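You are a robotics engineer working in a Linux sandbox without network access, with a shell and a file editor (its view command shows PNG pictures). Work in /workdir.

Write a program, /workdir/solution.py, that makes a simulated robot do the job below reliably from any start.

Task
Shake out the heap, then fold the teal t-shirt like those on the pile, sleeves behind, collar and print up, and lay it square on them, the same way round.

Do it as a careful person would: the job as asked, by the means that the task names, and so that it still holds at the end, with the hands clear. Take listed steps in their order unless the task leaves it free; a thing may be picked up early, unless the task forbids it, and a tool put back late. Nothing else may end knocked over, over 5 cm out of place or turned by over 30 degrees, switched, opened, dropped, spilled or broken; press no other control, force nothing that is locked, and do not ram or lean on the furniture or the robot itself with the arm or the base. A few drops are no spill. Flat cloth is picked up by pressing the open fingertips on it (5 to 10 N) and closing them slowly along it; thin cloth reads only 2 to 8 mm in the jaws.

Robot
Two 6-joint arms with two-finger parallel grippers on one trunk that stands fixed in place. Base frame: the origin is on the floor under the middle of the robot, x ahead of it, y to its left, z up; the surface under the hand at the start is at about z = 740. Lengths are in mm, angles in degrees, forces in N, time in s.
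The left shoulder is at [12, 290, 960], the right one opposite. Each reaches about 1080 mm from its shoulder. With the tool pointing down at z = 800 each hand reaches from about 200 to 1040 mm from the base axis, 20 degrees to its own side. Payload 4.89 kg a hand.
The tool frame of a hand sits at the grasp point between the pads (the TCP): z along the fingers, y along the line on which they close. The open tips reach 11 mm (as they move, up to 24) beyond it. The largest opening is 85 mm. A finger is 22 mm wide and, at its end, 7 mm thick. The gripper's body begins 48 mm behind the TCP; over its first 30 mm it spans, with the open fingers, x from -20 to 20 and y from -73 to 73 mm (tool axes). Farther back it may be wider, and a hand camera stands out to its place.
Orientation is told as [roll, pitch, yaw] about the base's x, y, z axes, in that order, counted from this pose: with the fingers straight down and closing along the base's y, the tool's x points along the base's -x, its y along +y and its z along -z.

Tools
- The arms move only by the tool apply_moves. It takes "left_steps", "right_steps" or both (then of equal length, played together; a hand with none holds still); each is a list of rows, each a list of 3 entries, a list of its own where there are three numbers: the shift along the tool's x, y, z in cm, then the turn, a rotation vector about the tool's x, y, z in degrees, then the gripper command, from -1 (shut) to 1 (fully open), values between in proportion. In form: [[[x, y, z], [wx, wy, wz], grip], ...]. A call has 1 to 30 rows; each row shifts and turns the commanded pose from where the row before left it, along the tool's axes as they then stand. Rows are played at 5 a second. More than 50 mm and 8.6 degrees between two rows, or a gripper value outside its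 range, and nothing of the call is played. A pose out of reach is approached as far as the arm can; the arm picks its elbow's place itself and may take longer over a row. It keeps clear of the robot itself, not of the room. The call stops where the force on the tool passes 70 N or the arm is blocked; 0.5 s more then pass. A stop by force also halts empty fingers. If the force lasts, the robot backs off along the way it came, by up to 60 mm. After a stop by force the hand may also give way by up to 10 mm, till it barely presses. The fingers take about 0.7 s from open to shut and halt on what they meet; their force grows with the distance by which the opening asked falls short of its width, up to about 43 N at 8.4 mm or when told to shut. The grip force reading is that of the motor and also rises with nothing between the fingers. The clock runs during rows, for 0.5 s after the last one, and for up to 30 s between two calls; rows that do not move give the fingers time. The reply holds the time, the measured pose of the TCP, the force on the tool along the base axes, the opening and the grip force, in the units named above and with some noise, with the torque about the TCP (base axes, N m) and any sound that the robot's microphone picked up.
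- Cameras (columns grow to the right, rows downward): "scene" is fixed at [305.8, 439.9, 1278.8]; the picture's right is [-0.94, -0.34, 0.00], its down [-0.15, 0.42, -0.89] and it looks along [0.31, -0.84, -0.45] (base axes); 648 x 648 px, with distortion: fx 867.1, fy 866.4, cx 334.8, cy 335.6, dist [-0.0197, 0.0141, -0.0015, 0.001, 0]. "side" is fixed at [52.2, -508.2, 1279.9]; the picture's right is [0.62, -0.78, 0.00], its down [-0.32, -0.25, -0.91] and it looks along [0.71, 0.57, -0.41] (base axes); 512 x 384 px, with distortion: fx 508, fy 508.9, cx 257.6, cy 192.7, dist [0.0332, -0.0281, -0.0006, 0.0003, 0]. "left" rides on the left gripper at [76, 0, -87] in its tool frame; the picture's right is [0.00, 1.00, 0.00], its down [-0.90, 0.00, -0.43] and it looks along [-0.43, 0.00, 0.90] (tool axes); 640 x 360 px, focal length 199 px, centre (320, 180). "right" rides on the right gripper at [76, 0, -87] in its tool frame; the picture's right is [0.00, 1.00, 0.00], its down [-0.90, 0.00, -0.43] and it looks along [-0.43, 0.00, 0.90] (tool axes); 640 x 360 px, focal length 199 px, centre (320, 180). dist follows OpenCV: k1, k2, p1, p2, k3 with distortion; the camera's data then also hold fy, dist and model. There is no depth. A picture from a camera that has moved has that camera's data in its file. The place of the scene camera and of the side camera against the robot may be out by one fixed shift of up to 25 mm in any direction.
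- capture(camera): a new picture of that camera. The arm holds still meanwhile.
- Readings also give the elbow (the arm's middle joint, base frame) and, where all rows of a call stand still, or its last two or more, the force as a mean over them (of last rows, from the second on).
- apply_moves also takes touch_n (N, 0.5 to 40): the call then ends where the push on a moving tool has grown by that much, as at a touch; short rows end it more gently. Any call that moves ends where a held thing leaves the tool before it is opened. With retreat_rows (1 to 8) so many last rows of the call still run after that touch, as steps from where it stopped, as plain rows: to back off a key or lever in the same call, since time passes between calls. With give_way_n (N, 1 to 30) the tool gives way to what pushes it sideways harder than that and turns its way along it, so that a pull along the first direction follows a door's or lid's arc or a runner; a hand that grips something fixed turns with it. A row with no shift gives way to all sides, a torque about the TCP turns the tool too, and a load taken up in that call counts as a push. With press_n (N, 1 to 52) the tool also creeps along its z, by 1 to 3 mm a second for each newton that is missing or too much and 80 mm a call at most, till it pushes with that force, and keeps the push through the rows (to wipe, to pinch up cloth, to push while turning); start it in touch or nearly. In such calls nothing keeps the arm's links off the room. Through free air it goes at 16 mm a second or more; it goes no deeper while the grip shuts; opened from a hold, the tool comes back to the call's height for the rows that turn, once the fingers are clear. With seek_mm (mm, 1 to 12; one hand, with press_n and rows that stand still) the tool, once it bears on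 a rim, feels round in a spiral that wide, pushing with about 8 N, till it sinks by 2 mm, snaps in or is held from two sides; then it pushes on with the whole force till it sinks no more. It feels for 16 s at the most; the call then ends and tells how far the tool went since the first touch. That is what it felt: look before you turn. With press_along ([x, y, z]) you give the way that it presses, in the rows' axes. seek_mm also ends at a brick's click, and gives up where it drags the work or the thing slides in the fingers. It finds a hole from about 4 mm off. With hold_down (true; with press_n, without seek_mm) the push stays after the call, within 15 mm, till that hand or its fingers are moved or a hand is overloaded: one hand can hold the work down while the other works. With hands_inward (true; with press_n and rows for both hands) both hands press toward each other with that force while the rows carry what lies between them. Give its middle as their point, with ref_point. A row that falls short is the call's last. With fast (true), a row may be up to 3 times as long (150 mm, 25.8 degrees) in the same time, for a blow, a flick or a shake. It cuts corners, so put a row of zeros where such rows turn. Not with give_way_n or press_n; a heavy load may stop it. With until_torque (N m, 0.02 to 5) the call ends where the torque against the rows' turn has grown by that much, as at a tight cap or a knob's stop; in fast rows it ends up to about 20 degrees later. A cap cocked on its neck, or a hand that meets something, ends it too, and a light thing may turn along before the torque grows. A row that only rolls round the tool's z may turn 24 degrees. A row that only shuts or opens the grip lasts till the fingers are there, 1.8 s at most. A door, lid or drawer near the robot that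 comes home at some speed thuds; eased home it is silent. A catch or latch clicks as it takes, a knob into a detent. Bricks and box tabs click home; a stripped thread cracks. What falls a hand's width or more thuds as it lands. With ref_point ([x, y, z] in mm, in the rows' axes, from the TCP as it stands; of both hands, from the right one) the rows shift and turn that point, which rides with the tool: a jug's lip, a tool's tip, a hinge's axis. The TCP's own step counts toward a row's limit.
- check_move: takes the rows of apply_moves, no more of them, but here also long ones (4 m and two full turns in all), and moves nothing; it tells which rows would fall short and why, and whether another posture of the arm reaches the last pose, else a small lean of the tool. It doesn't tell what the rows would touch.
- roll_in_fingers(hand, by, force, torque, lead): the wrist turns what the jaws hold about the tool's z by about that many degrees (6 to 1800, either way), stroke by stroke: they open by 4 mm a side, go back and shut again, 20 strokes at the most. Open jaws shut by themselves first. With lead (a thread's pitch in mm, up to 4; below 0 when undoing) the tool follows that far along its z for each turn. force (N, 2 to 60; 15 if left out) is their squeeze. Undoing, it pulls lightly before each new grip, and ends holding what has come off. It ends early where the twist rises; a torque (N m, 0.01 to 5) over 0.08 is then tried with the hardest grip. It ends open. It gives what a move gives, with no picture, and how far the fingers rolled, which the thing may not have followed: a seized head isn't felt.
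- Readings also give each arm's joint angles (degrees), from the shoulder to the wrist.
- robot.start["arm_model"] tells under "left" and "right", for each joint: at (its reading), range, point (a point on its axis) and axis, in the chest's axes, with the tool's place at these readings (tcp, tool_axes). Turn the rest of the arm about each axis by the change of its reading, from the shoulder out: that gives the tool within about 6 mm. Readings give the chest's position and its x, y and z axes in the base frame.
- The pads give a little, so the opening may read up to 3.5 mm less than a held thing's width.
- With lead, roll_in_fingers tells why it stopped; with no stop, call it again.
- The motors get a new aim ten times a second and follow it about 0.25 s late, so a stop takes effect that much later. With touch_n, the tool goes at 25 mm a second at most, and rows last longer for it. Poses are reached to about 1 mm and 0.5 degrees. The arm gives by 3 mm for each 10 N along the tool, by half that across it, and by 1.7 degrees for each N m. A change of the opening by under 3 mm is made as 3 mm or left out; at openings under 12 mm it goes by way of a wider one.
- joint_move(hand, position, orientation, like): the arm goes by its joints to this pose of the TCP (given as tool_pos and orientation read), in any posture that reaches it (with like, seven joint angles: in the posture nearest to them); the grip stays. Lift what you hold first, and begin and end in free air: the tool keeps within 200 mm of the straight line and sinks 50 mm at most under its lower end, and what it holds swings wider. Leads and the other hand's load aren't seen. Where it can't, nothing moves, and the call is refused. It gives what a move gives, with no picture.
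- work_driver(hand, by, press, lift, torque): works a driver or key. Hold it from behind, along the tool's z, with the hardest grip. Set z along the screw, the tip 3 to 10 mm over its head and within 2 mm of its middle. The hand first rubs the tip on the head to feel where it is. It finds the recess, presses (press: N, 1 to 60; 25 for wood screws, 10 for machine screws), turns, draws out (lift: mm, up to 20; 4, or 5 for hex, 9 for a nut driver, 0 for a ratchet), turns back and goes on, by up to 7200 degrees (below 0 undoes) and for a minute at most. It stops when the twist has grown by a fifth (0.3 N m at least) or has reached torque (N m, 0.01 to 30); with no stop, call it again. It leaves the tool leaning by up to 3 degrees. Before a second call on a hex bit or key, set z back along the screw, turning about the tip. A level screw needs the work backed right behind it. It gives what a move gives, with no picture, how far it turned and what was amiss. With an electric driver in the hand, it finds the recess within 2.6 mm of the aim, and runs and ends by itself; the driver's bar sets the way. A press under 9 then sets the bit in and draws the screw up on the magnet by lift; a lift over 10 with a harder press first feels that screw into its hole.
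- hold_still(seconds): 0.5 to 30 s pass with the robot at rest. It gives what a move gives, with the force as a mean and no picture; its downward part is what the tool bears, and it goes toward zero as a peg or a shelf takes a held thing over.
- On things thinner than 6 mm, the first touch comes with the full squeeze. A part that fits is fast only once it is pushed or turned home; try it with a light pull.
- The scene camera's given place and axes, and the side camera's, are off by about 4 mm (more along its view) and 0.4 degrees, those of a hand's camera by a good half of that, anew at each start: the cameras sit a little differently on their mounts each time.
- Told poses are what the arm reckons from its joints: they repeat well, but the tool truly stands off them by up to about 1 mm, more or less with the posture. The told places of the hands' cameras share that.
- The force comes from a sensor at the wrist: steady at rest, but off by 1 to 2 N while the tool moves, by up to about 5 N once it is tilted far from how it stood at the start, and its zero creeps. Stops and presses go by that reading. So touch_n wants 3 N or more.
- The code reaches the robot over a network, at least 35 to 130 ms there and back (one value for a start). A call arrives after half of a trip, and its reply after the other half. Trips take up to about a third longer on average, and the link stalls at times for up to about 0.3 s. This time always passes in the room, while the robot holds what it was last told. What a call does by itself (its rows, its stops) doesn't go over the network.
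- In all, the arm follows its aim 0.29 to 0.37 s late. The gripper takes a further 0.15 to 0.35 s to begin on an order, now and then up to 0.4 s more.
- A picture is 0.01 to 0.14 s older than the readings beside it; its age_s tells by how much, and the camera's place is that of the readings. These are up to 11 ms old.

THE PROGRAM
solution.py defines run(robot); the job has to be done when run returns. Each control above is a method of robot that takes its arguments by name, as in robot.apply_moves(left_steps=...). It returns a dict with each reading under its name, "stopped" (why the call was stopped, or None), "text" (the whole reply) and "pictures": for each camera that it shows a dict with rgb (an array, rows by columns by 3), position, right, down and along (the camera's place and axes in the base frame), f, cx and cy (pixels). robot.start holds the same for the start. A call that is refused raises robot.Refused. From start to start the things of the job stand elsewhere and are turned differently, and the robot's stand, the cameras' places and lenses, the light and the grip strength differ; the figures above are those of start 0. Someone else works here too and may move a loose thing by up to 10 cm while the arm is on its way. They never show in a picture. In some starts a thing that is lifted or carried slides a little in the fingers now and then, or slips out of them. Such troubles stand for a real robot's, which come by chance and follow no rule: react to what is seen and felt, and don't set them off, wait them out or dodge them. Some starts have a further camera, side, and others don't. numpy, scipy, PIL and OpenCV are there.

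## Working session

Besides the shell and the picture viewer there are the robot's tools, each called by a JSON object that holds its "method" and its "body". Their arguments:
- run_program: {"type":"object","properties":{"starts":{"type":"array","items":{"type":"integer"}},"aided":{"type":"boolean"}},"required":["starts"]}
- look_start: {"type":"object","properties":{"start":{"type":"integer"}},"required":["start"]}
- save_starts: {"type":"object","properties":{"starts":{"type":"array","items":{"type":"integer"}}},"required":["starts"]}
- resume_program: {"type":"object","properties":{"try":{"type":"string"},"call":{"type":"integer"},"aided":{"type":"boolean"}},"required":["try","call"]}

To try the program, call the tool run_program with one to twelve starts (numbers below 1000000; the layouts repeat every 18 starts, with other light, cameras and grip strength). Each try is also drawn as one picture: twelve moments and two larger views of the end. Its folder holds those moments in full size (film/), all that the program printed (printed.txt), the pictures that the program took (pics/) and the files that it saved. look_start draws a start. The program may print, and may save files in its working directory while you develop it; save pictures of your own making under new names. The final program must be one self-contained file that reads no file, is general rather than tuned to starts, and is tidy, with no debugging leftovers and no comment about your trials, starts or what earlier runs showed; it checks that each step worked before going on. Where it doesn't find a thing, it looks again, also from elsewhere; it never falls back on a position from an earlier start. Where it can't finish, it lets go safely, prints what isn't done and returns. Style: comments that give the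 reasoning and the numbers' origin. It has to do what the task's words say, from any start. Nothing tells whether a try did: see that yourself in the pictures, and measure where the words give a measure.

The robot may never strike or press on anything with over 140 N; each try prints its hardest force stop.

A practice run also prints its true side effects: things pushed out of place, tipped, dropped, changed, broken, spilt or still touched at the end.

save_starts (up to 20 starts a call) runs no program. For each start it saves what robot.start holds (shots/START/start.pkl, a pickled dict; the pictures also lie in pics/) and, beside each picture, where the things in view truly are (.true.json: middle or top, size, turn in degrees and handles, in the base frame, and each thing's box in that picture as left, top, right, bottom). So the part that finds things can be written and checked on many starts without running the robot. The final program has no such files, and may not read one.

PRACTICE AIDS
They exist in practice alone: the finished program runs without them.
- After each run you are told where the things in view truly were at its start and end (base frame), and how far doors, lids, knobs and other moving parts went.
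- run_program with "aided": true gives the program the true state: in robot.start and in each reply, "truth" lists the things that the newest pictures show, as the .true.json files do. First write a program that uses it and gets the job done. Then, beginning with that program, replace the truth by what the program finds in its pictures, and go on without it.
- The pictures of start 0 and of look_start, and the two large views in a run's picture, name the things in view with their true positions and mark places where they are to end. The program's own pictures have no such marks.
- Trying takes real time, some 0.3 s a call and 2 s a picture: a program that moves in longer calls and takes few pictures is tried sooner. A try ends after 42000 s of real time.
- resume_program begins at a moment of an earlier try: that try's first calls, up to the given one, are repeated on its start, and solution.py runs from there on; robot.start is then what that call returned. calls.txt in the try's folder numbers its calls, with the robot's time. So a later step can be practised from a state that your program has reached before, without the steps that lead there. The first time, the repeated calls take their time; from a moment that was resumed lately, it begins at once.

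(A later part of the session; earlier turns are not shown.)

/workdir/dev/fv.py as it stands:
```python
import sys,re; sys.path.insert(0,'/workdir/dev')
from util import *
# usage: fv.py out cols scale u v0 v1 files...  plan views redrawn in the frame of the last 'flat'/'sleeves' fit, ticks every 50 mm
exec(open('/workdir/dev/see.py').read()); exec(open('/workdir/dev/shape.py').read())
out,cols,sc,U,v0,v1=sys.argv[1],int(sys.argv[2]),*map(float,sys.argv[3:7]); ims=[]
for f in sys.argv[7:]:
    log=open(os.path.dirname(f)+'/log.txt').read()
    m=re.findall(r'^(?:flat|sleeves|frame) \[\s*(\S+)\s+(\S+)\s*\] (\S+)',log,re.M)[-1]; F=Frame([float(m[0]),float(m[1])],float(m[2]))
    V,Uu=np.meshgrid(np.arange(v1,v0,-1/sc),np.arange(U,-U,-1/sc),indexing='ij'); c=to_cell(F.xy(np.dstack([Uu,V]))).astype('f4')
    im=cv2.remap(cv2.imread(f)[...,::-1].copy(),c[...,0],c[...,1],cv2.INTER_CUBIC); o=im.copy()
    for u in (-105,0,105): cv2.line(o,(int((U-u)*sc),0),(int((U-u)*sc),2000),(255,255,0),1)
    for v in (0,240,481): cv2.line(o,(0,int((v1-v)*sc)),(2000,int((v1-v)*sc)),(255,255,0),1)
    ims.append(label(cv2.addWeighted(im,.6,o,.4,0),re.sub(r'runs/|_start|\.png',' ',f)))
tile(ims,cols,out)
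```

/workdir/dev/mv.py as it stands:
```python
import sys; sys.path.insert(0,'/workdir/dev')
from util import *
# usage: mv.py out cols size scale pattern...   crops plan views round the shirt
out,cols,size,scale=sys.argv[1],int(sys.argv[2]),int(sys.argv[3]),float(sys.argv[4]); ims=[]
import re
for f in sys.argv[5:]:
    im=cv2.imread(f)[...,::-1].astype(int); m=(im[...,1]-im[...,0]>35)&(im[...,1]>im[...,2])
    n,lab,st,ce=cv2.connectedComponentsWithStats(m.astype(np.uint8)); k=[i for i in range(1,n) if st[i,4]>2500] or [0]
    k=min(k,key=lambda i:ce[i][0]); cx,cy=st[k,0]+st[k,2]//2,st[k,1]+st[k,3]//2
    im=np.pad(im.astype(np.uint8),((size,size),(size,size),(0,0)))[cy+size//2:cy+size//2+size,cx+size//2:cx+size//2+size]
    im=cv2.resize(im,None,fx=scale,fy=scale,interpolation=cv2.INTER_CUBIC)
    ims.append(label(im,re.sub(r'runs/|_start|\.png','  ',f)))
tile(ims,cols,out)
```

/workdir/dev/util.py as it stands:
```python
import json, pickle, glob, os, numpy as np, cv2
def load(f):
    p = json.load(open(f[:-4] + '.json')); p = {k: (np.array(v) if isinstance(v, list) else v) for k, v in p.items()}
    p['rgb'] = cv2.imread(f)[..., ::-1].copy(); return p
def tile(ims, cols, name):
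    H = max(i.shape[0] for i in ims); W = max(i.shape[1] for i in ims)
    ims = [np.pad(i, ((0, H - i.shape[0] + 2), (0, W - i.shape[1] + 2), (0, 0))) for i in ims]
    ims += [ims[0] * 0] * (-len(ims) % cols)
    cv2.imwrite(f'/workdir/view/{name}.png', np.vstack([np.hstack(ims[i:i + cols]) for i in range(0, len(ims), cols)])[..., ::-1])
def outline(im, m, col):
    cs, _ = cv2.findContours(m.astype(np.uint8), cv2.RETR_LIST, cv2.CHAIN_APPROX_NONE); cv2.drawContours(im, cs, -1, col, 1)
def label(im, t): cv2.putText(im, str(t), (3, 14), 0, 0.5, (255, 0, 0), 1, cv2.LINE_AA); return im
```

{"method": "run_program", "body": {"starts": [0,1,2,3,4,5,6,8,9,13,15,16], "aided": true}}

```text
start 0: the program ran to its end; ended at 105 s after 54 calls; force stops 0; side effects: none; picture: runs/012_start0/film.png
truly, at the start (base frame, mm): teal t-shirt middle [637.0, -92.0, 775.0], its own corners (two of the hem, then the upper outer ends) [[684.0, -138.0, 741.0], [620.0, -110.0, 741.0], [603.0, 9.0, 741.0], [662.0, -54.0, 741.0]], the middle of its top edge [651.0, -69.0, 816.0], 17% lying open; folded teal t-shirt middle [505.0, -430.0, 771.0], turned -80.0 degrees; folded teal t-shirt middle [517.0, -418.0, 750.0], turned -83.0 degrees
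truly, at the end (base frame, mm): teal t-shirt middle [713.0, 17.0, 748.0], its own corners (two of the hem, then the upper outer ends) [[517.0, 134.0, 747.0], [486.0, -120.0, 752.0], [752.0, -154.0, 762.0], [756.0, 123.0, 773.0]], the middle of its top edge [795.0, 6.0, 746.0], 65% lying open; folded teal t-shirt middle [517.0, -418.0, 750.0], turned -83.0 degrees; folded teal t-shirt middle [505.0, -430.0, 771.0], turned -80.0 degrees
EXC Trouble('the fingers closed on nothing')

start 1: the program ran to its end; ended at 105 s after 60 calls; force stops 0; side effects: none; picture: runs/012_start1/film.png
truly, at the start (base frame, mm): teal t-shirt middle [505.0, 48.0, 775.0], its own corners (two of the hem, then the upper outer ends) [[516.0, -16.0, 741.0], [481.0, 44.0, 741.0], [536.0, 150.0, 741.0], [547.0, 64.0, 741.0]], the middle of its top edge [529.0, 60.0, 816.0], 17% lying open; folded teal t-shirt middle [428.0, -237.0, 771.0], turned -68.0 degrees; folded teal t-shirt middle [437.0, -227.0, 750.0], turned -71.0 degrees
truly, at the end (base frame, mm): teal t-shirt middle [659.0, 187.0, 745.0], its own corners (two of the hem, then the upper outer ends) [[840.0, 341.0, 767.0], [834.0, 28.0, 746.0], [546.0, -69.0, 747.0], [556.0, 341.0, 741.0]], the middle of its top edge [438.0, 183.0, 742.0], 86% lying open
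EXC Trouble('the shirt does not come to lie flat')

start 2: the program ran to its end; ended at 156 s after 81 calls; force stops 0; side effects: none; picture: runs/012_start2/film.png
truly, at the start (base frame, mm): teal t-shirt middle [544.0, -22.0, 775.0], its own corners (two of the hem, then the upper outer ends) [[576.0, -79.0, 741.0], [523.0, -34.0, 741.0], [541.0, 84.0, 741.0], [579.0, 7.0, 741.0]], the middle of its top edge [564.0, -3.0, 816.0], 17% lying open; folded teal t-shirt middle [474.0, -446.0, 771.0], turned -76.0 degrees; folded teal t-shirt middle [484.0, -433.0, 750.0], turned -79.0 degrees
truly, at the end (base frame, mm): teal t-shirt middle [494.0, -441.0, 796.0], its own corners (two of the hem, then the upper outer ends) [[584.0, -347.0, 773.0], [621.0, -513.0, 770.0], [534.0, -506.0, 795.0], [500.0, -379.0, 796.0]], the middle of its top edge [607.0, -399.0, 774.0], 28% lying open; folded teal t-shirt middle [474.0, -446.0, 771.0], turned -76.0 degrees; folded teal t-shirt middle [484.0, -433.0, 750.0], turned -79.0 degrees
done

start 3: the program ran to its end; ended at 107 s after 57 calls; force stops 0; side effects: none; picture: runs/012_start3/film.png
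truly, at the start (base frame, mm): teal t-shirt middle [527.0, -72.0, 775.0], its own corners (two of the hem, then the upper outer ends) [[565.0, -124.0, 741.0], [507.0, -86.0, 741.0], [512.0, 34.0, 741.0], [558.0, -39.0, 741.0]], the middle of its top edge [544.0, -51.0, 816.0], 17% lying open; folded teal t-shirt middle [457.0, -426.0, 771.0], turned -107.0 degrees; folded teal t-shirt middle [467.0, -426.0, 750.0], turned -110.0 degrees; yellow filament refill middle [953.0, -625.0, 815.0], turned -95.0 degrees
truly, at the end (base frame, mm): teal t-shirt middle [648.0, 3.0, 745.0], its own corners (two of the hem, then the upper outer ends) [[853.0, 163.0, 764.0], [846.0, -151.0, 752.0], [558.0, -164.0, 741.0], [540.0, 171.0, 741.0]], the middle of its top edge [424.0, -2.0, 745.0], 85% lying open
EXC Trouble('the shirt does not come to lie flat')

start 4: the program ran to its end; ended at 127 s after 68 calls; force stops 0; side effects: club tee is still touched; picture: runs/012_start4/film.png
truly, at the start (base frame, mm): teal t-shirt middle [745.0, -224.0, 775.0], its own corners (two of the hem, then the upper outer ends) [[771.0, -284.0, 741.0], [723.0, -233.0, 741.0], [753.0, -118.0, 741.0], [783.0, -199.0, 741.0]], the middle of its top edge [766.0, -207.0, 816.0], 17% lying open; folded teal t-shirt middle [664.0, -522.0, 771.0], turned -80.0 degrees; folded teal t-shirt middle [675.0, -510.0, 750.0], turned -82.0 degrees
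truly, at the end (base frame, mm): teal t-shirt middle [849.0, -6.0, 752.0], its own corners (two of the hem, then the upper outer ends) [[621.0, -127.0, 742.0], [624.0, 140.0, 744.0], [876.0, 141.0, 751.0], [901.0, -150.0, 774.0]], the middle of its top edge [935.0, 1.0, 746.0], 72% lying open; spiral vase middle [1233.0, 220.0, 775.0], turned 90.0 degrees; spiral vase middle [1218.0, 315.0, 797.0], turned 90.0 degrees
EXC Trouble('the shirt does not come to lie flat')

start 5: the program ran to its end; ended at 138 s after 68 calls; force stops 0; side effects: none; picture: runs/012_start5/film.png
truly, at the start (base frame, mm): teal t-shirt middle [670.0, 117.0, 775.0], its own corners (two of the hem, then the upper outer ends) [[703.0, 61.0, 741.0], [649.0, 104.0, 741.0], [665.0, 223.0, 741.0], [705.0, 147.0, 741.0]], the middle of its top edge [689.0, 136.0, 816.0], 17% lying open; folded teal t-shirt middle [617.0, -282.0, 771.0], turned -91.0 degrees; folded teal t-shirt middle [625.0, -280.0, 750.0], turned -94.0 degrees
truly, at the end (base frame, mm): teal t-shirt middle [702.0, 109.0, 747.0], its own corners (two of the hem, then the upper outer ends) [[474.0, -48.0, 742.0], [549.0, 270.0, 742.0], [834.0, 361.0, 741.0], [821.0, -141.0, 741.0]], the middle of its top edge [710.0, 110.0, 742.0], 68% lying open; folded teal t-shirt middle [625.0, -280.0, 750.0], turned -94.0 degrees; folded teal t-shirt middle [617.0, -282.0, 771.0], turned -91.0 degrees; spiral vase middle [1133.0, 470.0, 775.0], turned 90.0 degrees; spiral vase middle [1118.0, 565.0, 797.0], turned 90.0 degrees
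EXC Trouble('the shirt does not come to lie flat')

start 6: the program ran to its end; ended at 150 s after 81 calls; force stops 0; side effects: none; picture: runs/012_start6/film.png
truly, at the start (base frame, mm): teal t-shirt middle [664.0, 0.0, 775.0], its own corners (two of the hem, then the upper outer ends) [[681.0, -63.0, 741.0], [640.0, -6.0, 741.0], [685.0, 104.0, 741.0], [704.0, 20.0, 741.0]], the middle of its top edge [687.0, 14.0, 816.0], 17% lying open; folded teal t-shirt middle [499.0, -291.0, 771.0], turned -90.0 degrees; folded teal t-shirt middle [508.0, -287.0, 750.0], turned -92.0 degrees
truly, at the end (base frame, mm): teal t-shirt middle [502.0, -294.0, 795.0], its own corners (two of the hem, then the upper outer ends) [[634.0, -224.0, 799.0], [634.0, -365.0, 791.0], [523.0, -364.0, 792.0], [512.0, -216.0, 794.0]], the middle of its top edge [617.0, -298.0, 810.0], 29% lying open; folded teal t-shirt middle [499.0, -291.0, 771.0], turned -90.0 degrees; folded teal t-shirt middle [508.0, -287.0, 750.0], turned -92.0 degrees
done

start 8: the program ran to its end; ended at 144 s after 80 calls; force stops 0; side effects: none; picture: runs/012_start8/film.png
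truly, at the start (base frame, mm): teal t-shirt middle [428.0, 117.0, 775.0], its own corners (two of the hem, then the upper outer ends) [[425.0, 52.0, 741.0], [403.0, 119.0, 741.0], [481.0, 210.0, 741.0], [473.0, 124.0, 741.0]], the middle of its top edge [454.0, 123.0, 816.0], 17% lying open; folded teal t-shirt middle [438.0, -255.0, 771.0], turned -112.0 degrees; folded teal t-shirt middle [448.0, -252.0, 750.0], turned -114.0 degrees
truly, at the end (base frame, mm): teal t-shirt middle [755.0, 167.0, 748.0], its own corners (two of the hem, then the upper outer ends) [[504.0, 24.0, 746.0], [595.0, 351.0, 742.0], [825.0, 308.0, 773.0], [770.0, 67.0, 760.0]], the middle of its top edge [802.0, 178.0, 747.0], 62% lying open
EXC Trouble('the shirt does not come to lie flat')

start 9: the program ran to its end; ended at 150 s after 77 calls; force stops 0; side effects: none; picture: runs/012_start9/film.png
truly, at the start (base frame, mm): teal t-shirt middle [534.0, 88.0, 775.0], its own corners (two of the hem, then the upper outer ends) [[580.0, 43.0, 741.0], [517.0, 71.0, 741.0], [501.0, 190.0, 741.0], [559.0, 126.0, 741.0]], the middle of its top edge [547.0, 112.0, 816.0], 17% lying open; folded teal t-shirt middle [478.0, -337.0, 771.0], turned -73.0 degrees; folded teal t-shirt middle [487.0, -324.0, 750.0], turned -76.0 degrees
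truly, at the end (base frame, mm): teal t-shirt middle [635.0, 65.0, 747.0], its own corners (two of the hem, then the upper outer ends) [[747.0, 352.0, 753.0], [525.0, 113.0, 754.0], [759.0, -192.0, 752.0], [422.0, 184.0, 749.0]], the middle of its top edge [525.0, -82.0, 742.0], 61% lying open; spiral vase middle [983.0, 470.0, 775.0], turned 90.0 degrees; folded teal t-shirt middle [487.0, -324.0, 750.0], turned -76.0 degrees; folded teal t-shirt middle [478.0, -337.0, 771.0], turned -73.0 degrees; yellow filament refill middle [953.0, -525.0, 815.0], turned -95.0 degrees; purple filament refill middle [953.0, -525.0, 765.0], turned -87.0 degrees
EXC Trouble('the shirt does not come to lie flat')

start 13: the program ran to its end; ended at 121 s after 68 calls; force stops 0; side effects: none; picture: runs/012_start13/film.png
truly, at the start (base frame, mm): teal t-shirt middle [658.0, 4.0, 775.0], its own corners (two of the hem, then the upper outer ends) [[688.0, -54.0, 741.0], [636.0, -7.0, 741.0], [657.0, 110.0, 741.0], [693.0, 32.0, 741.0]], the middle of its top edge [678.0, 23.0, 816.0], 17% lying open; folded teal t-shirt middle [570.0, -289.0, 771.0], turned -74.0 degrees; folded teal t-shirt middle [579.0, -276.0, 750.0], turned -77.0 degrees
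truly, at the end (base frame, mm): teal t-shirt middle [679.0, 125.0, 744.0], its own corners (two of the hem, then the upper outer ends) [[863.0, -37.0, 759.0], [860.0, 291.0, 750.0], [560.0, 387.0, 741.0], [564.0, -133.0, 749.0]], the middle of its top edge [463.0, 121.0, 742.0], 88% lying open; spiral vase middle [1133.0, 470.0, 775.0], turned 90.0 degrees; folded teal t-shirt middle [579.0, -276.0, 750.0], turned -77.0 degrees; folded teal t-shirt middle [570.0, -289.0, 771.0], turned -74.0 degrees
EXC Trouble('the shirt does not come to lie flat')

start 15: the program ran to its end; ended at 169 s after 84 calls; force stops 0; side effects: none; picture: runs/012_start15/film.png
truly, at the start (base frame, mm): teal t-shirt middle [529.0, -60.0, 775.0], its own corners (two of the hem, then the upper outer ends) [[560.0, -117.0, 741.0], [507.0, -71.0, 741.0], [526.0, 47.0, 741.0], [564.0, -31.0, 741.0]], the middle of its top edge [548.0, -41.0, 816.0], 17% lying open; folded teal t-shirt middle [422.0, -386.0, 771.0], turned -89.0 degrees; folded teal t-shirt middle [431.0, -382.0, 750.0], turned -91.0 degrees
truly, at the end (base frame, mm): teal t-shirt middle [416.0, -389.0, 794.0], its own corners (two of the hem, then the upper outer ends) [[514.0, -274.0, 758.0], [540.0, -484.0, 789.0], [418.0, -456.0, 791.0], [464.0, -325.0, 792.0]], the middle of its top edge [535.0, -410.0, 786.0], 30% lying open; folded teal t-shirt middle [422.0, -386.0, 771.0], turned -89.0 degrees; folded teal t-shirt middle [431.0, -382.0, 750.0], turned -91.0 degrees
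done

start 16: the program ran to its end; ended at 117 s after 60 calls; force stops 0; side effects: none; picture: runs/012_start16/film.png
truly, at the start (base frame, mm): teal t-shirt middle [605.0, 70.0, 775.0], its own corners (two of the hem, then the upper outer ends) [[610.0, 5.0, 741.0], [580.0, 68.0, 741.0], [646.0, 168.0, 741.0], [649.0, 82.0, 741.0]], the middle of its top edge [630.0, 79.0, 816.0], 17% lying open; folded teal t-shirt middle [565.0, -291.0, 771.0], turned -60.0 degrees; folded teal t-shirt middle [571.0, -283.0, 750.0], turned -63.0 degrees
truly, at the end (base frame, mm): teal t-shirt middle [723.0, 152.0, 747.0], its own corners (two of the hem, then the upper outer ends) [[504.0, 293.0, 746.0], [494.0, 33.0, 742.0], [753.0, -9.0, 751.0], [776.0, 264.0, 766.0]], the middle of its top edge [805.0, 151.0, 746.0], 73% lying open; spiral vase middle [1083.0, 470.0, 775.0], turned 90.0 degrees; folded teal t-shirt middle [571.0, -283.0, 750.0], turned -63.0 degrees; folded teal t-shirt middle [565.0, -291.0, 771.0], turned -60.0 degrees
EXC Trouble('the shirt does not come to lie flat')
```

```bash
cd /workdir; for n in 0 1 2 3 4 5 6 8 9 13 15 16; do echo "== $n"; grep -E "^(layout|free|prior|strip|EMPTY|look|frame|side|packet|end|lean)|SHORT" runs/012_start$n/log.txt | cut -c1-250; done
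```

```text
== 0
layout 0 {'rounds': 3, 'old': False, 'opening': 32, 'lean': (20, 35), 'turn': 0, 'release': 30, 'inset': 4, 'carry': 44, 'hem': 10} {'sleeve': 212.0, 'hem': 194}
strip length 454.11509771127004
free [933. -24.] -180 0.42 spill 0.00 collar:0.0/0.0 shoulder:0.0/0.0 sleeve:0.0/0.3 side:0.8/0.6 hem:0.8/0.8 printed False
prior [933. -24.] -180 0.42 spill 0.00 collar:0.0/0.0 shoulder:0.0/0.0 sleeve:0.0/0.3 side:0.8/0.6 hem:0.8/0.8
free [436. -15.] 1 0.50 spill 0.00 collar:0.8/0.4 shoulder:1.0/0.9 sleeve:0.9/0.4 side:0.5/0.4 hem:0.0/0.0 printed False
free [463.  88.] -12 0.28 spill 0.00 collar:0.8/0.7 shoulder:0.1/0.8 sleeve:0.0/0.3 side:0.1/0.7 hem:0.0/0.0 printed True
prior [954. -30.] 179 0.23 spill 0.00 collar:0.0/0.0 shoulder:0.0/0.0 sleeve:0.0/0.1 side:0.0/0.7 hem:0.4/0.8
EMPTY
EMPTY
== 1
layout 1 {'rounds': 3, 'old': False, 'opening': 38, 'lean': (0, 35), 'turn': 0, 'release': 30, 'inset': 12, 'carry': 50, 'hem': -8} {'sleeve': 212.0, 'hem': 184}
strip length 452.03302107810634
free [900. 168.] -178 0.46 spill 0.00 collar:0.0/0.0 shoulder:0.0/0.0 sleeve:0.0/0.4 side:0.9/0.8 hem:0.9/0.6 printed False
prior [900. 168.] -178 0.46 spill 0.00 collar:0.0/0.0 shoulder:0.0/0.0 sleeve:0.0/0.4 side:0.9/0.8 hem:0.9/0.6
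EMPTY
free [430. 127.] 6 0.48 spill 0.00 collar:0.9/0.8 shoulder:1.0/1.0 sleeve:1.0/0.2 side:0.3/0.5 hem:0.0/0.0 printed False
free [962. 201.] -178 0.35 spill 0.00 collar:0.0/0.0 shoulder:0.0/0.0 sleeve:0.0/0.0 side:0.4/0.8 hem:0.8/0.9 printed True
prior [962. 201.] -178 0.35 spill 0.00 collar:0.0/0.0 shoulder:0.0/0.0 sleeve:0.0/0.0 side:0.4/0.8 hem:0.8/0.9
== 2
layout 2 {'rounds': 3, 'old': True, 'opening': 32, 'lean': (30, 35), 'turn': 25, 'release': 30, 'inset': 4, 'carry': 44, 'hem': 10} {'sleeve': 212.0, 'hem': 194}
strip length 463.60847313457435
free [152.  16.] -13 0.40 spill 0.00 collar:0.0/0.0 shoulder:0.0/0.0 sleeve:0.1/0.2 side:0.8/0.5 hem:1.0/0.9 printed False
prior [152.  16.] -13 0.40 spill 0.00 collar:0.0/0.0 shoulder:0.0/0.0 sleeve:0.1/0.2 side:0.7/0.5 hem:1.0/0.9
free [386.   4.] 1 0.57 spill 0.00 collar:0.6/0.8 shoulder:0.9/1.0 sleeve:0.3/0.2 side:0.2/0.9 hem:0.7/0.9 printed False
frame [386.   4.] 1.0 centre -5.0 -5.0
side 1 edges {'sleeve': 203, 'hem': 155} lines {'hem': 92, 'sleeve': 104} ['sleeve', 'hem'] L[165, 203, 206, 166, 165, 160] R[-167, -207, -178, -176, -173, -172] ends[[11, -6, 10, 3, 18], [485, 485, 484, 481, 480]] top 765.0 neck [ 4. 10.]
side 1 edges {'sleeve': 103, 'hem': 98} lines {'hem': 92, 'sleeve': 104} [] L[103, 103, 102, 104, 103, 98] R[-157, -201, -192, -166, -161, -158] ends[[7, 0, 13, 11, 22], [487, 491, 486, 483, 484]] top 773.0 neck [14. 10.]
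side -1 edges {'sleeve': -201, 'hem': -159} lines {'hem': -93, 'sleeve': -108} ['sleeve', 'hem'] L[103, 103, 102, 104, 103, 98] R[-157, -201, -192, -166, -161, -158] ends[[7, 0, 13, 11, 22], [487, 491, 486, 483, 484]] top 773.0 neck [14. 10.]
side -1 edges {'sleeve': -113, 'hem': -103} lines {'hem': -93, 'sleeve': -108} [] L[95, 95, 94, 96, 93, 88] R[-113, -113, -112, -114, -109, -104] ends[[13, -2, 17, 5, 22], [489, 493, 488, 487, 488]] top 781.0 neck [ 3. 12.]
packet L[106, 104, 103, None, None, None] R[-104, -106, -105, None, None, None] ends[[-33, -32, -27, -20, -20], [221, 218, 221, 224, 228]] top 776.0 neck [13. 23.]
lean 25
     SHORT left 50
     SHORT right 36
end L[109, 102, 106, None, None, None] R[-101, -107, -116, None, None, None] ends[[14, 14, 10, 12, 11], [243, 245, 244, 254, 249]] top 824.0 neck [ 15. 259.] [array([10.,  8.])]
== 3
layout 3 {'rounds': 3, 'old': False, 'opening': 38, 'lean': (20, 35), 'turn': 25, 'release': 30, 'inset': 12, 'carry': 50, 'hem': -8} {'sleeve': 212.0, 'hem': 202}
strip length 471.06656866304826
free [898. -21.] -177 0.48 spill 0.00 collar:0.0/0.0 shoulder:0.0/0.0 sleeve:0.0/0.3 side:0.9/0.9 hem:0.9/0.8 printed False
prior [898. -21.] -177 0.48 spill 0.00 collar:0.0/0.0 shoulder:0.0/0.0 sleeve:0.0/0.3 side:0.9/0.9 hem:0.9/0.8
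free [417.  -0.] -1 0.50 spill 0.00 collar:0.3/0.9 shoulder:1.0/0.9 sleeve:0.3/0.9 side:0.3/0.7 hem:0.0/0.0 printed False
free [945.  -0.] 178 0.30 spill 0.00 collar:0.0/0.0 shoulder:0.0/0.0 sleeve:0.0/0.0 side:0.9/0.0 hem:0.8/0.8 printed True
prior [945.  -1.] 178 0.30 spill 0.00 collar:0.0/0.0 shoulder:0.0/0.0 sleeve:0.0/0.0 side:0.9/0.0 hem:0.8/0.8
== 4
layout 4 {'rounds': 3, 'old': False, 'opening': 32, 'lean': (0, 35), 'turn': 0, 'release': 50, 'inset': 4, 'carry': 44, 'hem': 10} {'sleeve': 212.0, 'hem': 194}
strip length 461.02631645159715
free [1084.  -20.] -179 0.43 spill 0.00 collar:0.0/0.0 shoulder:0.0/0.0 sleeve:0.1/0.3 side:0.7/0.7 hem:0.9/0.7 printed False
prior [1084.  -20.] -179 0.43 spill 0.00 collar:0.0/0.0 shoulder:0.0/0.0 sleeve:0.1/0.3 side:0.7/0.7 hem:0.9/0.7
free [564.   1.] -1 0.44 spill 0.00 collar:0.2/0.7 shoulder:0.9/0.8 sleeve:0.4/0.8 side:0.0/0.8 hem:0.0/0.0 printed False
prior [564.   1.] -1 0.44 spill 0.00 collar:0.2/0.7 shoulder:0.9/0.8 sleeve:0.4/0.8 side:0.0/0.8 hem:0.0/0.0
look again
look again
look again
strip length 489.7580256331285
free [ 691. -137.] 37 0.38 spill 0.00 collar:0.9/0.9 shoulder:0.9/0.5 sleeve:0.9/0.0 side:0.6/0.0 hem:0.0/0.0 printed False
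== 5
layout 5 {'rounds': 3, 'old': False, 'opening': 38, 'lean': (30, 35), 'turn': 0, 'release': 50, 'inset': 12, 'carry': 50, 'hem': -8} {'sleeve': 212.0, 'hem': 184}
strip length 475.84253535157774
free [1039.  -98.] 134 0.32 spill 0.00 collar:0.0/0.0 shoulder:0.0/0.0 sleeve:0.0/0.0 side:0.8/0.1 hem:1.0/0.9 printed False
prior [1040.  -97.] 134 0.32 spill 0.00 collar:0.0/0.0 shoulder:0.0/0.0 sleeve:0.0/0.0 side:0.8/0.1 hem:1.0/0.9
free [429. 190.] -6 0.22 spill 0.00 collar:0.0/0.0 shoulder:0.0/0.0 sleeve:0.0/0.0 side:0.0/0.6 hem:0.5/0.8 printed False
prior [429. 191.] -6 0.22 spill 0.00 collar:0.0/0.0 shoulder:0.0/0.0 sleeve:0.0/0.0 side:0.0/0.6 hem:0.5/0.8
free [741. 437.] -91 0.21 spill 0.00 collar:0.0/0.0 shoulder:0.0/0.0 sleeve:0.0/0.0 side:0.1/0.4 hem:0.7/0.6 printed False
prior [603. 155.] -36 0.21 spill 0.00 collar:0.1/0.3 shoulder:0.9/0.9 sleeve:0.4/0.1 side:0.0/0.0 hem:0.0/0.0
look again
look again
strip length 467.2743193387852
== 6
layout 6 {'rounds': 3, 'old': True, 'opening': 32, 'lean': (20, 35), 'turn': 25, 'release': 50, 'inset': 4, 'carry': 44, 'hem': 10} {'sleeve': 212.0, 'hem': 194}
strip length 466.07309183037427
free [238. 105.] -8 0.48 spill 0.00 collar:0.0/0.0 shoulder:0.0/0.0 sleeve:0.4/0.2 side:0.9/0.8 hem:0.7/0.8 printed False
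prior [239. 106.] -9 0.48 spill 0.00 collar:0.0/0.0 shoulder:0.0/0.0 sleeve:0.3/0.2 side:0.9/0.8 hem:0.7/0.8
free [386. 111.] 0 0.65 spill 0.00 collar:1.0/1.0 shoulder:0.9/1.0 sleeve:0.2/0.3 side:0.9/0.7 hem:0.8/0.9 printed False
frame [386. 111.] 0.2 centre -5.0 6.0
side 1 edges {'sleeve': 202, 'hem': 171} lines {'hem': 103, 'sleeve': 105} ['sleeve', 'hem'] L[160, 202, 200, 174, 175, 173] R[-164, -212, -190, -174, -169, -163] ends[[14, 0, 16, 5, 15], [482, 482, 480, 479, 479]] top 768.0 neck [ 1. 14.]
side 1 edges {'sleeve': 106, 'hem': 105} lines {'hem': 103, 'sleeve': 105} [] L[106, 106, 106, 110, 107, 107] R[-154, -208, -198, -168, -165, -157] ends[[14, 4, 18, 7, 17], [484, 490, 482, 483, 485]] top 775.0 neck [ 4. 16.]
side -1 edges {'sleeve': -208, 'hem': -157} lines {'hem': -86, 'sleeve': -105} ['sleeve', 'hem'] L[106, 106, 106, 110, 107, 107] R[-154, -208, -198, -168, -165, -157] ends[[14, 4, 18, 7, 17], [484, 490, 482, 483, 485]] top 775.0 neck [ 4. 16.]
side -1 edges {'sleeve': -112, 'hem': -101} lines {'hem': -86, 'sleeve': -105} [] L[94, 98, 98, 100, 99, 95] R[-112, -112, -112, -110, -107, -101] ends[[16, 6, 18, 11, 15], [488, 486, 484, 485, 491]] top 783.0 neck [-8. 16.]
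packet L[107, 108, 105, None, None, None] R[-103, -104, -103, None, None, None] ends[[-27, -25, -16, -27, -26], [223, 219, 220, 217, 226]] top 775.0 neck [ 4. 26.]
lean 25
     SHORT right 18
end L[97, 103, 112, None, None, None] R[-105, -107, -108, None, None, None] ends[[14, 26, 28, 27, 13], [246, 244, 240, 245, 241]] top 818.0 neck [ -4. 239.] [array([ -4., -29.])]
== 8
layout 8 {'rounds': 3, 'old': False, 'opening': 38, 'lean': (0, 35), 'turn': 25, 'release': 50, 'inset': 12, 'carry': 50, 'hem': -8} {'sleeve': 212.0, 'hem': 202}
strip length 441.57386881867694
free [906. 174.] -177 0.37 spill 0.00 collar:0.0/0.0 shoulder:0.0/0.0 sleeve:0.0/0.2 side:0.8/0.5 hem:0.9/0.6 printed False
prior [906. 174.] -177 0.37 spill 0.00 collar:0.0/0.0 shoulder:0.0/0.0 sleeve:0.0/0.2 side:0.8/0.5 hem:0.9/0.6
EMPTY
free [470. 150.] 0 0.36 spill 0.00 collar:1.0/0.8 shoulder:0.9/0.1 sleeve:0.8/0.0 side:0.7/0.0 hem:0.0/0.0 printed False
prior [470. 150.] 0 0.36 spill 0.00 collar:1.0/0.8 shoulder:0.9/0.1 sleeve:0.8/0.0 side:0.7/0.0 hem:0.0/0.0
look again
look again
look again
     SHORT right 13
strip length 468.10863599500414
free [574. 357.] -49 0.36 spill 0.06 collar:1.0/1.0 shoulder:0.8/1.0 sleeve:0.1/0.8 side:0.0/0.2 hem:0.0/0.0 printed False
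== 9
layout 9 {'rounds': 3, 'old': False, 'opening': 32, 'lean': (30, 35), 'turn': 0, 'release': 30, 'inset': 4, 'carry': 44, 'hem': 10} {'sleeve': 212.0, 'hem': 194}
strip length 477.68767253628386
free [895.  71.] -177 0.50 spill 0.00 collar:0.0/0.0 shoulder:0.0/0.0 sleeve:0.1/0.3 side:0.8/0.9 hem:0.9/0.9 printed False
prior [895.  71.] -178 0.50 spill 0.00 collar:0.0/0.0 shoulder:0.0/0.0 sleeve:0.1/0.3 side:0.8/0.9 hem:0.9/0.9
free [434. 107.] -3 0.45 spill 0.00 collar:0.2/0.6 shoulder:0.9/0.8 sleeve:0.2/0.9 side:0.1/0.8 hem:0.0/0.0 printed False
prior [434. 107.] -3 0.45 spill 0.00 collar:0.2/0.6 shoulder:0.9/0.8 sleeve:0.2/0.9 side:0.1/0.8 hem:0.0/0.0
look again
look again
look again
strip length 480.26003373172745
free [941. 269.] -135 0.22 spill 0.02 collar:0.0/0.0 shoulder:0.0/0.0 sleeve:0.0/0.0 side:0.1/0.3 hem:0.9/0.7 printed False
prior [943. 267.] -135 0.22 spill 0.04 collar:0.0/0.0 shoulder:0.0/0.0 sleeve:0.0/0.0 side:0.1/0.3 hem:0.9/0.7
look again
strip length 524.0532548141995
== 13
layout 13 {'rounds': 3, 'old': False, 'opening': 38, 'lean': (20, 35), 'turn': 0, 'release': 30, 'inset': 12, 'carry': 50, 'hem': -8} {'sleeve': 212.0, 'hem': 184}
strip length 471.3749909604424
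free [971. 117.] -177 0.49 spill 0.00 collar:0.0/0.0 shoulder:0.0/0.0 sleeve:0.2/0.2 side:0.8/0.9 hem:1.0/0.9 printed False
prior [971. 116.] -177 0.49 spill 0.00 collar:0.0/0.0 shoulder:0.0/0.0 sleeve:0.2/0.2 side:0.8/0.9 hem:1.0/0.9
free [451. 156.] -3 0.41 spill 0.00 collar:0.2/0.7 shoulder:0.3/1.0 sleeve:0.0/0.9 side:0.1/0.9 hem:0.0/0.0 printed False
prior [451. 156.] -3 0.41 spill 0.00 collar:0.2/0.7 shoulder:0.3/1.0 sleeve:0.0/0.9 side:0.1/0.9 hem:0.0/0.0
look again
look again
look again
strip length 480.98896782944894
free [960. 111.] 178 0.47 spill 0.00 collar:0.0/0.0 shoulder:0.0/0.0 sleeve:0.1/0.2 side:0.8/0.9 hem:0.9/0.9 printed False
prior [960. 110.] 177 0.47 spill 0.00 collar:0.0/0.0 shoulder:0.0/0.0 sleeve:0.0/0.2 side:0.8/0.9 hem:0.9/0.9
== 15
layout 15 {'rounds': 3, 'old': True, 'opening': 32, 'lean': (0, 35), 'turn': 25, 'release': 30, 'inset': 4, 'carry': 44, 'hem': 10} {'sleeve': 212.0, 'hem': 194}
strip length 464.4093365246794
free [137.  18.] -9 0.48 spill 0.00 collar:0.0/0.0 shoulder:0.0/0.0 sleeve:0.1/0.1 side:0.9/0.8 hem:0.9/0.9 printed False
prior [137.  18.] -9 0.48 spill 0.00 collar:0.0/0.0 shoulder:0.0/0.0 sleeve:0.1/0.1 side:0.9/0.8 hem:0.9/0.9
free [386.  20.] 0 0.63 spill 0.00 collar:1.0/0.9 shoulder:1.0/1.0 sleeve:0.3/0.3 side:0.9/0.4 hem:0.9/0.9 printed False
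frame [386.  20.] -0.5 centre -4.0 10.0
side 1 edges {'sleeve': 209, 'hem': 166} lines {'hem': 107, 'sleeve': 107} ['sleeve', 'hem'] L[161, 209, 176, 175, 175, 168] R[-165, -205, -212, -169, -165, -154] ends[[16, 0, 13, 1, 13], [482, 482, 481, 481, 481]] top 765.0 neck [-1. 16.]
side 1 edges {'sleeve': 111, 'hem': 112} lines {'hem': 107, 'sleeve': 107} [] L[113, 111, 112, 117, 113, 112] R[-153, -201, -210, -163, -157, -146] ends[[18, 6, 17, 3, 19], [486, 484, 485, 487, 487]] top 783.0 neck [ 4. 17.]
side -1 edges {'sleeve': -201, 'hem': -148} lines {'hem': -79, 'sleeve': -99} ['sleeve', 'hem'] L[113, 111, 112, 117, 113, 112] R[-153, -201, -210, -163, -157, -146] ends[[18, 6, 17, 3, 19], [486, 484, 485, 487, 487]] top 783.0 neck [ 4. 17.]
side -1 edges {'sleeve': -105, 'hem': -99} lines {'hem': -79, 'sleeve': -99} [] L[103, 105, 106, 111, 107, 106] R[-107, -105, -104, -103, -99, -90] ends[[18, 8, 15, 7, 15], [486, 484, 487, 493, 497]] top 782.0 neck [-6. 19.]
look again
packet L[103, 106, 105, None, None, None] R[-107, -108, -107, None, None, None] ends[[-16, -19, -2, -28, -17], [230, 225, 221, 214, 225]] top 777.0 neck [-5. 25.]
lean 25
     SHORT left 19
end L[109, 123, 124, None, None, None] R[-103, -111, -114, None, None, None] ends[[15, 32, -1, 18, 2], [229, 228, 227, 226, 234]] top 819.0 neck [-24. 236.] [array([ -7., -27.])]
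== 16
layout 16 {'rounds': 3, 'old': False, 'opening': 38, 'lean': (30, 35), 'turn': 25, 'release': 30, 'inset': 12, 'carry': 50, 'hem': -8} {'sleeve': 212.0, 'hem': 202}
strip length 460.2234535646345
free [925. 132.] -176 0.46 spill 0.00 collar:0.0/0.0 shoulder:0.0/0.0 sleeve:0.1/0.4 side:0.9/0.8 hem:0.9/0.4 printed False
prior [925. 132.] -176 0.46 spill 0.00 collar:0.0/0.0 shoulder:0.0/0.0 sleeve:0.1/0.4 side:0.9/0.8 hem:0.9/0.4
EMPTY
free [396. 124.] 0 0.31 spill 0.02 collar:0.0/0.0 shoulder:0.0/0.0 sleeve:0.1/0.0 side:0.7/0.1 hem:0.9/0.8 printed False
prior [396. 124.] 0 0.31 spill 0.02 collar:0.0/0.0 shoulder:0.0/0.0 sleeve:0.1/0.0 side:0.7/0.1 hem:0.9/0.8
free [444. 167.] 0 0.40 spill 0.00 collar:0.9/0.9 shoulder:0.7/1.0 sleeve:0.0/0.7 side:0.1/0.8 hem:0.0/0.0 printed False
```

```bash
cd /workdir; python3 dev/mv.py a 6 400 0.75 $(for n in 0 1 3 4 5 8 9 13 15 16; do ls runs/012_start$n/v0[345]*.png; done)
```

```text
(no output)
```

View /workdir/view/a.png

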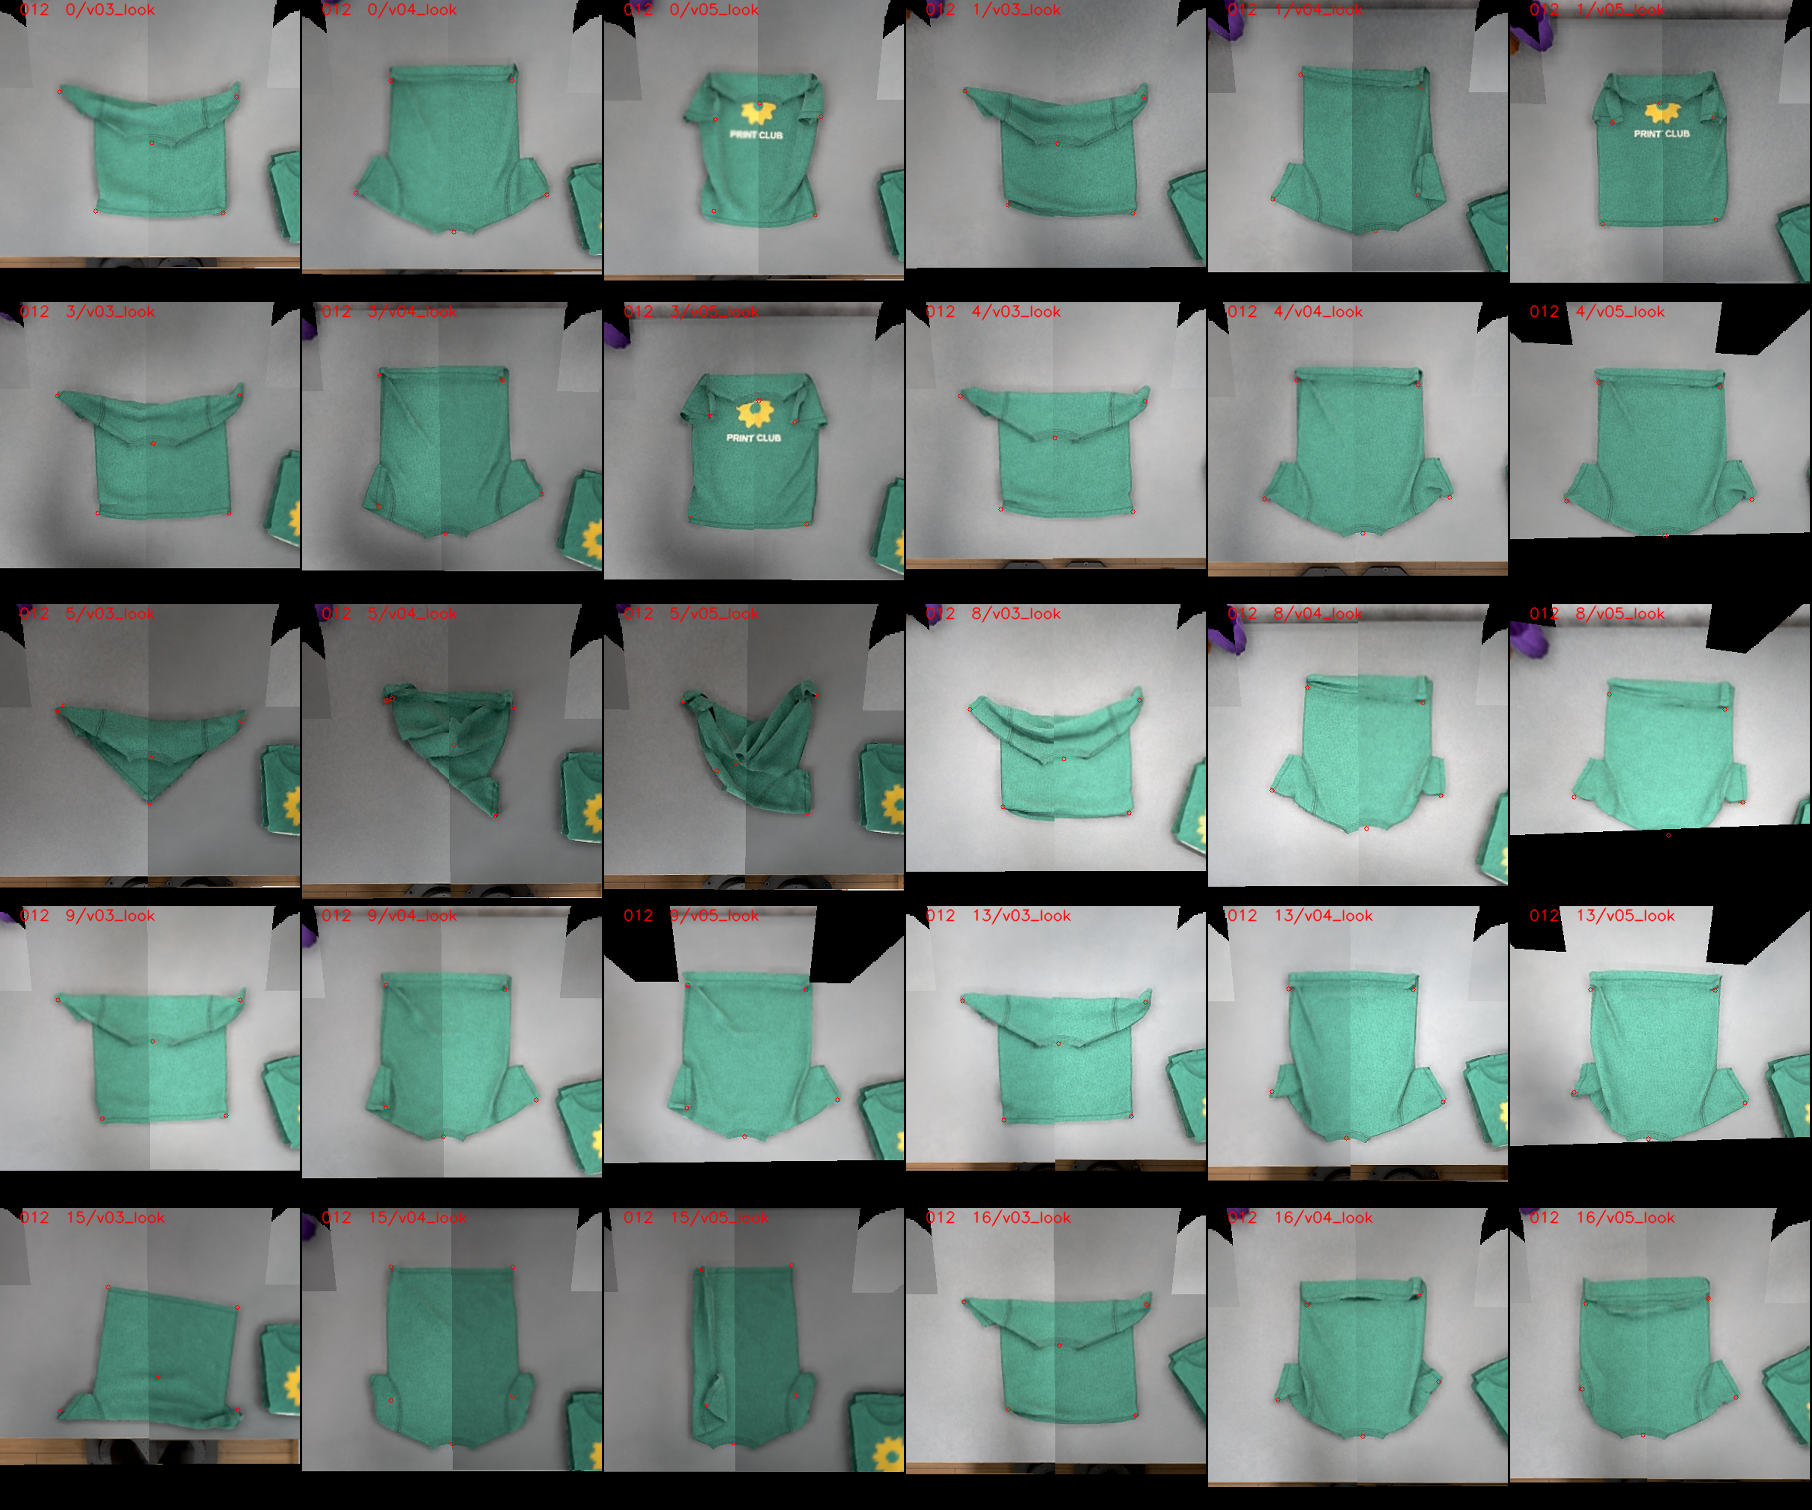

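```bash
cd /workdir; for n in 2 6 15; do ls runs/012_start$n/*.png runs/012_start$n/pics/*.png | xargs -n1 basename | tr '\n' ' '; echo; done; python3 dev/fv.py a 4 0.9 250 -70 520 $(for n in 2 6 15; do ls runs/012_start$n/v0[4567]*.png; done)
```

```text
film.png 000_left.png 000_right.png 000_scene.png 000_side.png 002_left.png 003_right.png 005_right.png 009_right.png 019_left.png 030_left.png 031_right.png 039_left.png 040_scene.png 045_left.png 046_right.png 061_left.png 062_right.png 078_left.png 079_right.png 087_right.png 089_left.png 090_right.png 096_right.png 097_scene.png 102_right.png 103_scene.png v01_look.png v02_strip.png v03_look.png v04_look.png v05_look.png v06_look.png v07_look.png v08_end.png 
film.png 000_left.png 000_right.png 000_scene.png 000_side.png 002_left.png 003_right.png 005_right.png 009_right.png 018_left.png 028_left.png 029_right.png 037_left.png 038_scene.png 043_left.png 044_right.png 059_left.png 060_right.png 076_left.png 077_right.png 085_right.png 087_left.png 088_right.png 094_right.png 095_scene.png 100_right.png 101_scene.png v01_look.png v02_strip.png v03_look.png v04_look.png v05_look.png v06_look.png v07_look.png v08_end.png 
film.png 000_left.png 000_right.png 000_scene.png 000_side.png 002_left.png 003_right.png 005_right.png 009_right.png 018_left.png 028_left.png 029_right.png 038_left.png 039_scene.png 044_left.png 045_right.png 061_left.png 062_right.png 076_left.png 077_right.png 085_right.png 087_left.png 088_right.png 090_left.png 091_right.png 098_right.png 099_scene.png 104_right.png 105_scene.png v01_look.png v02_strip.png v03_look.png v04_look.png v05_look.png v06_look.png v07_look.png v08_end.png 
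```

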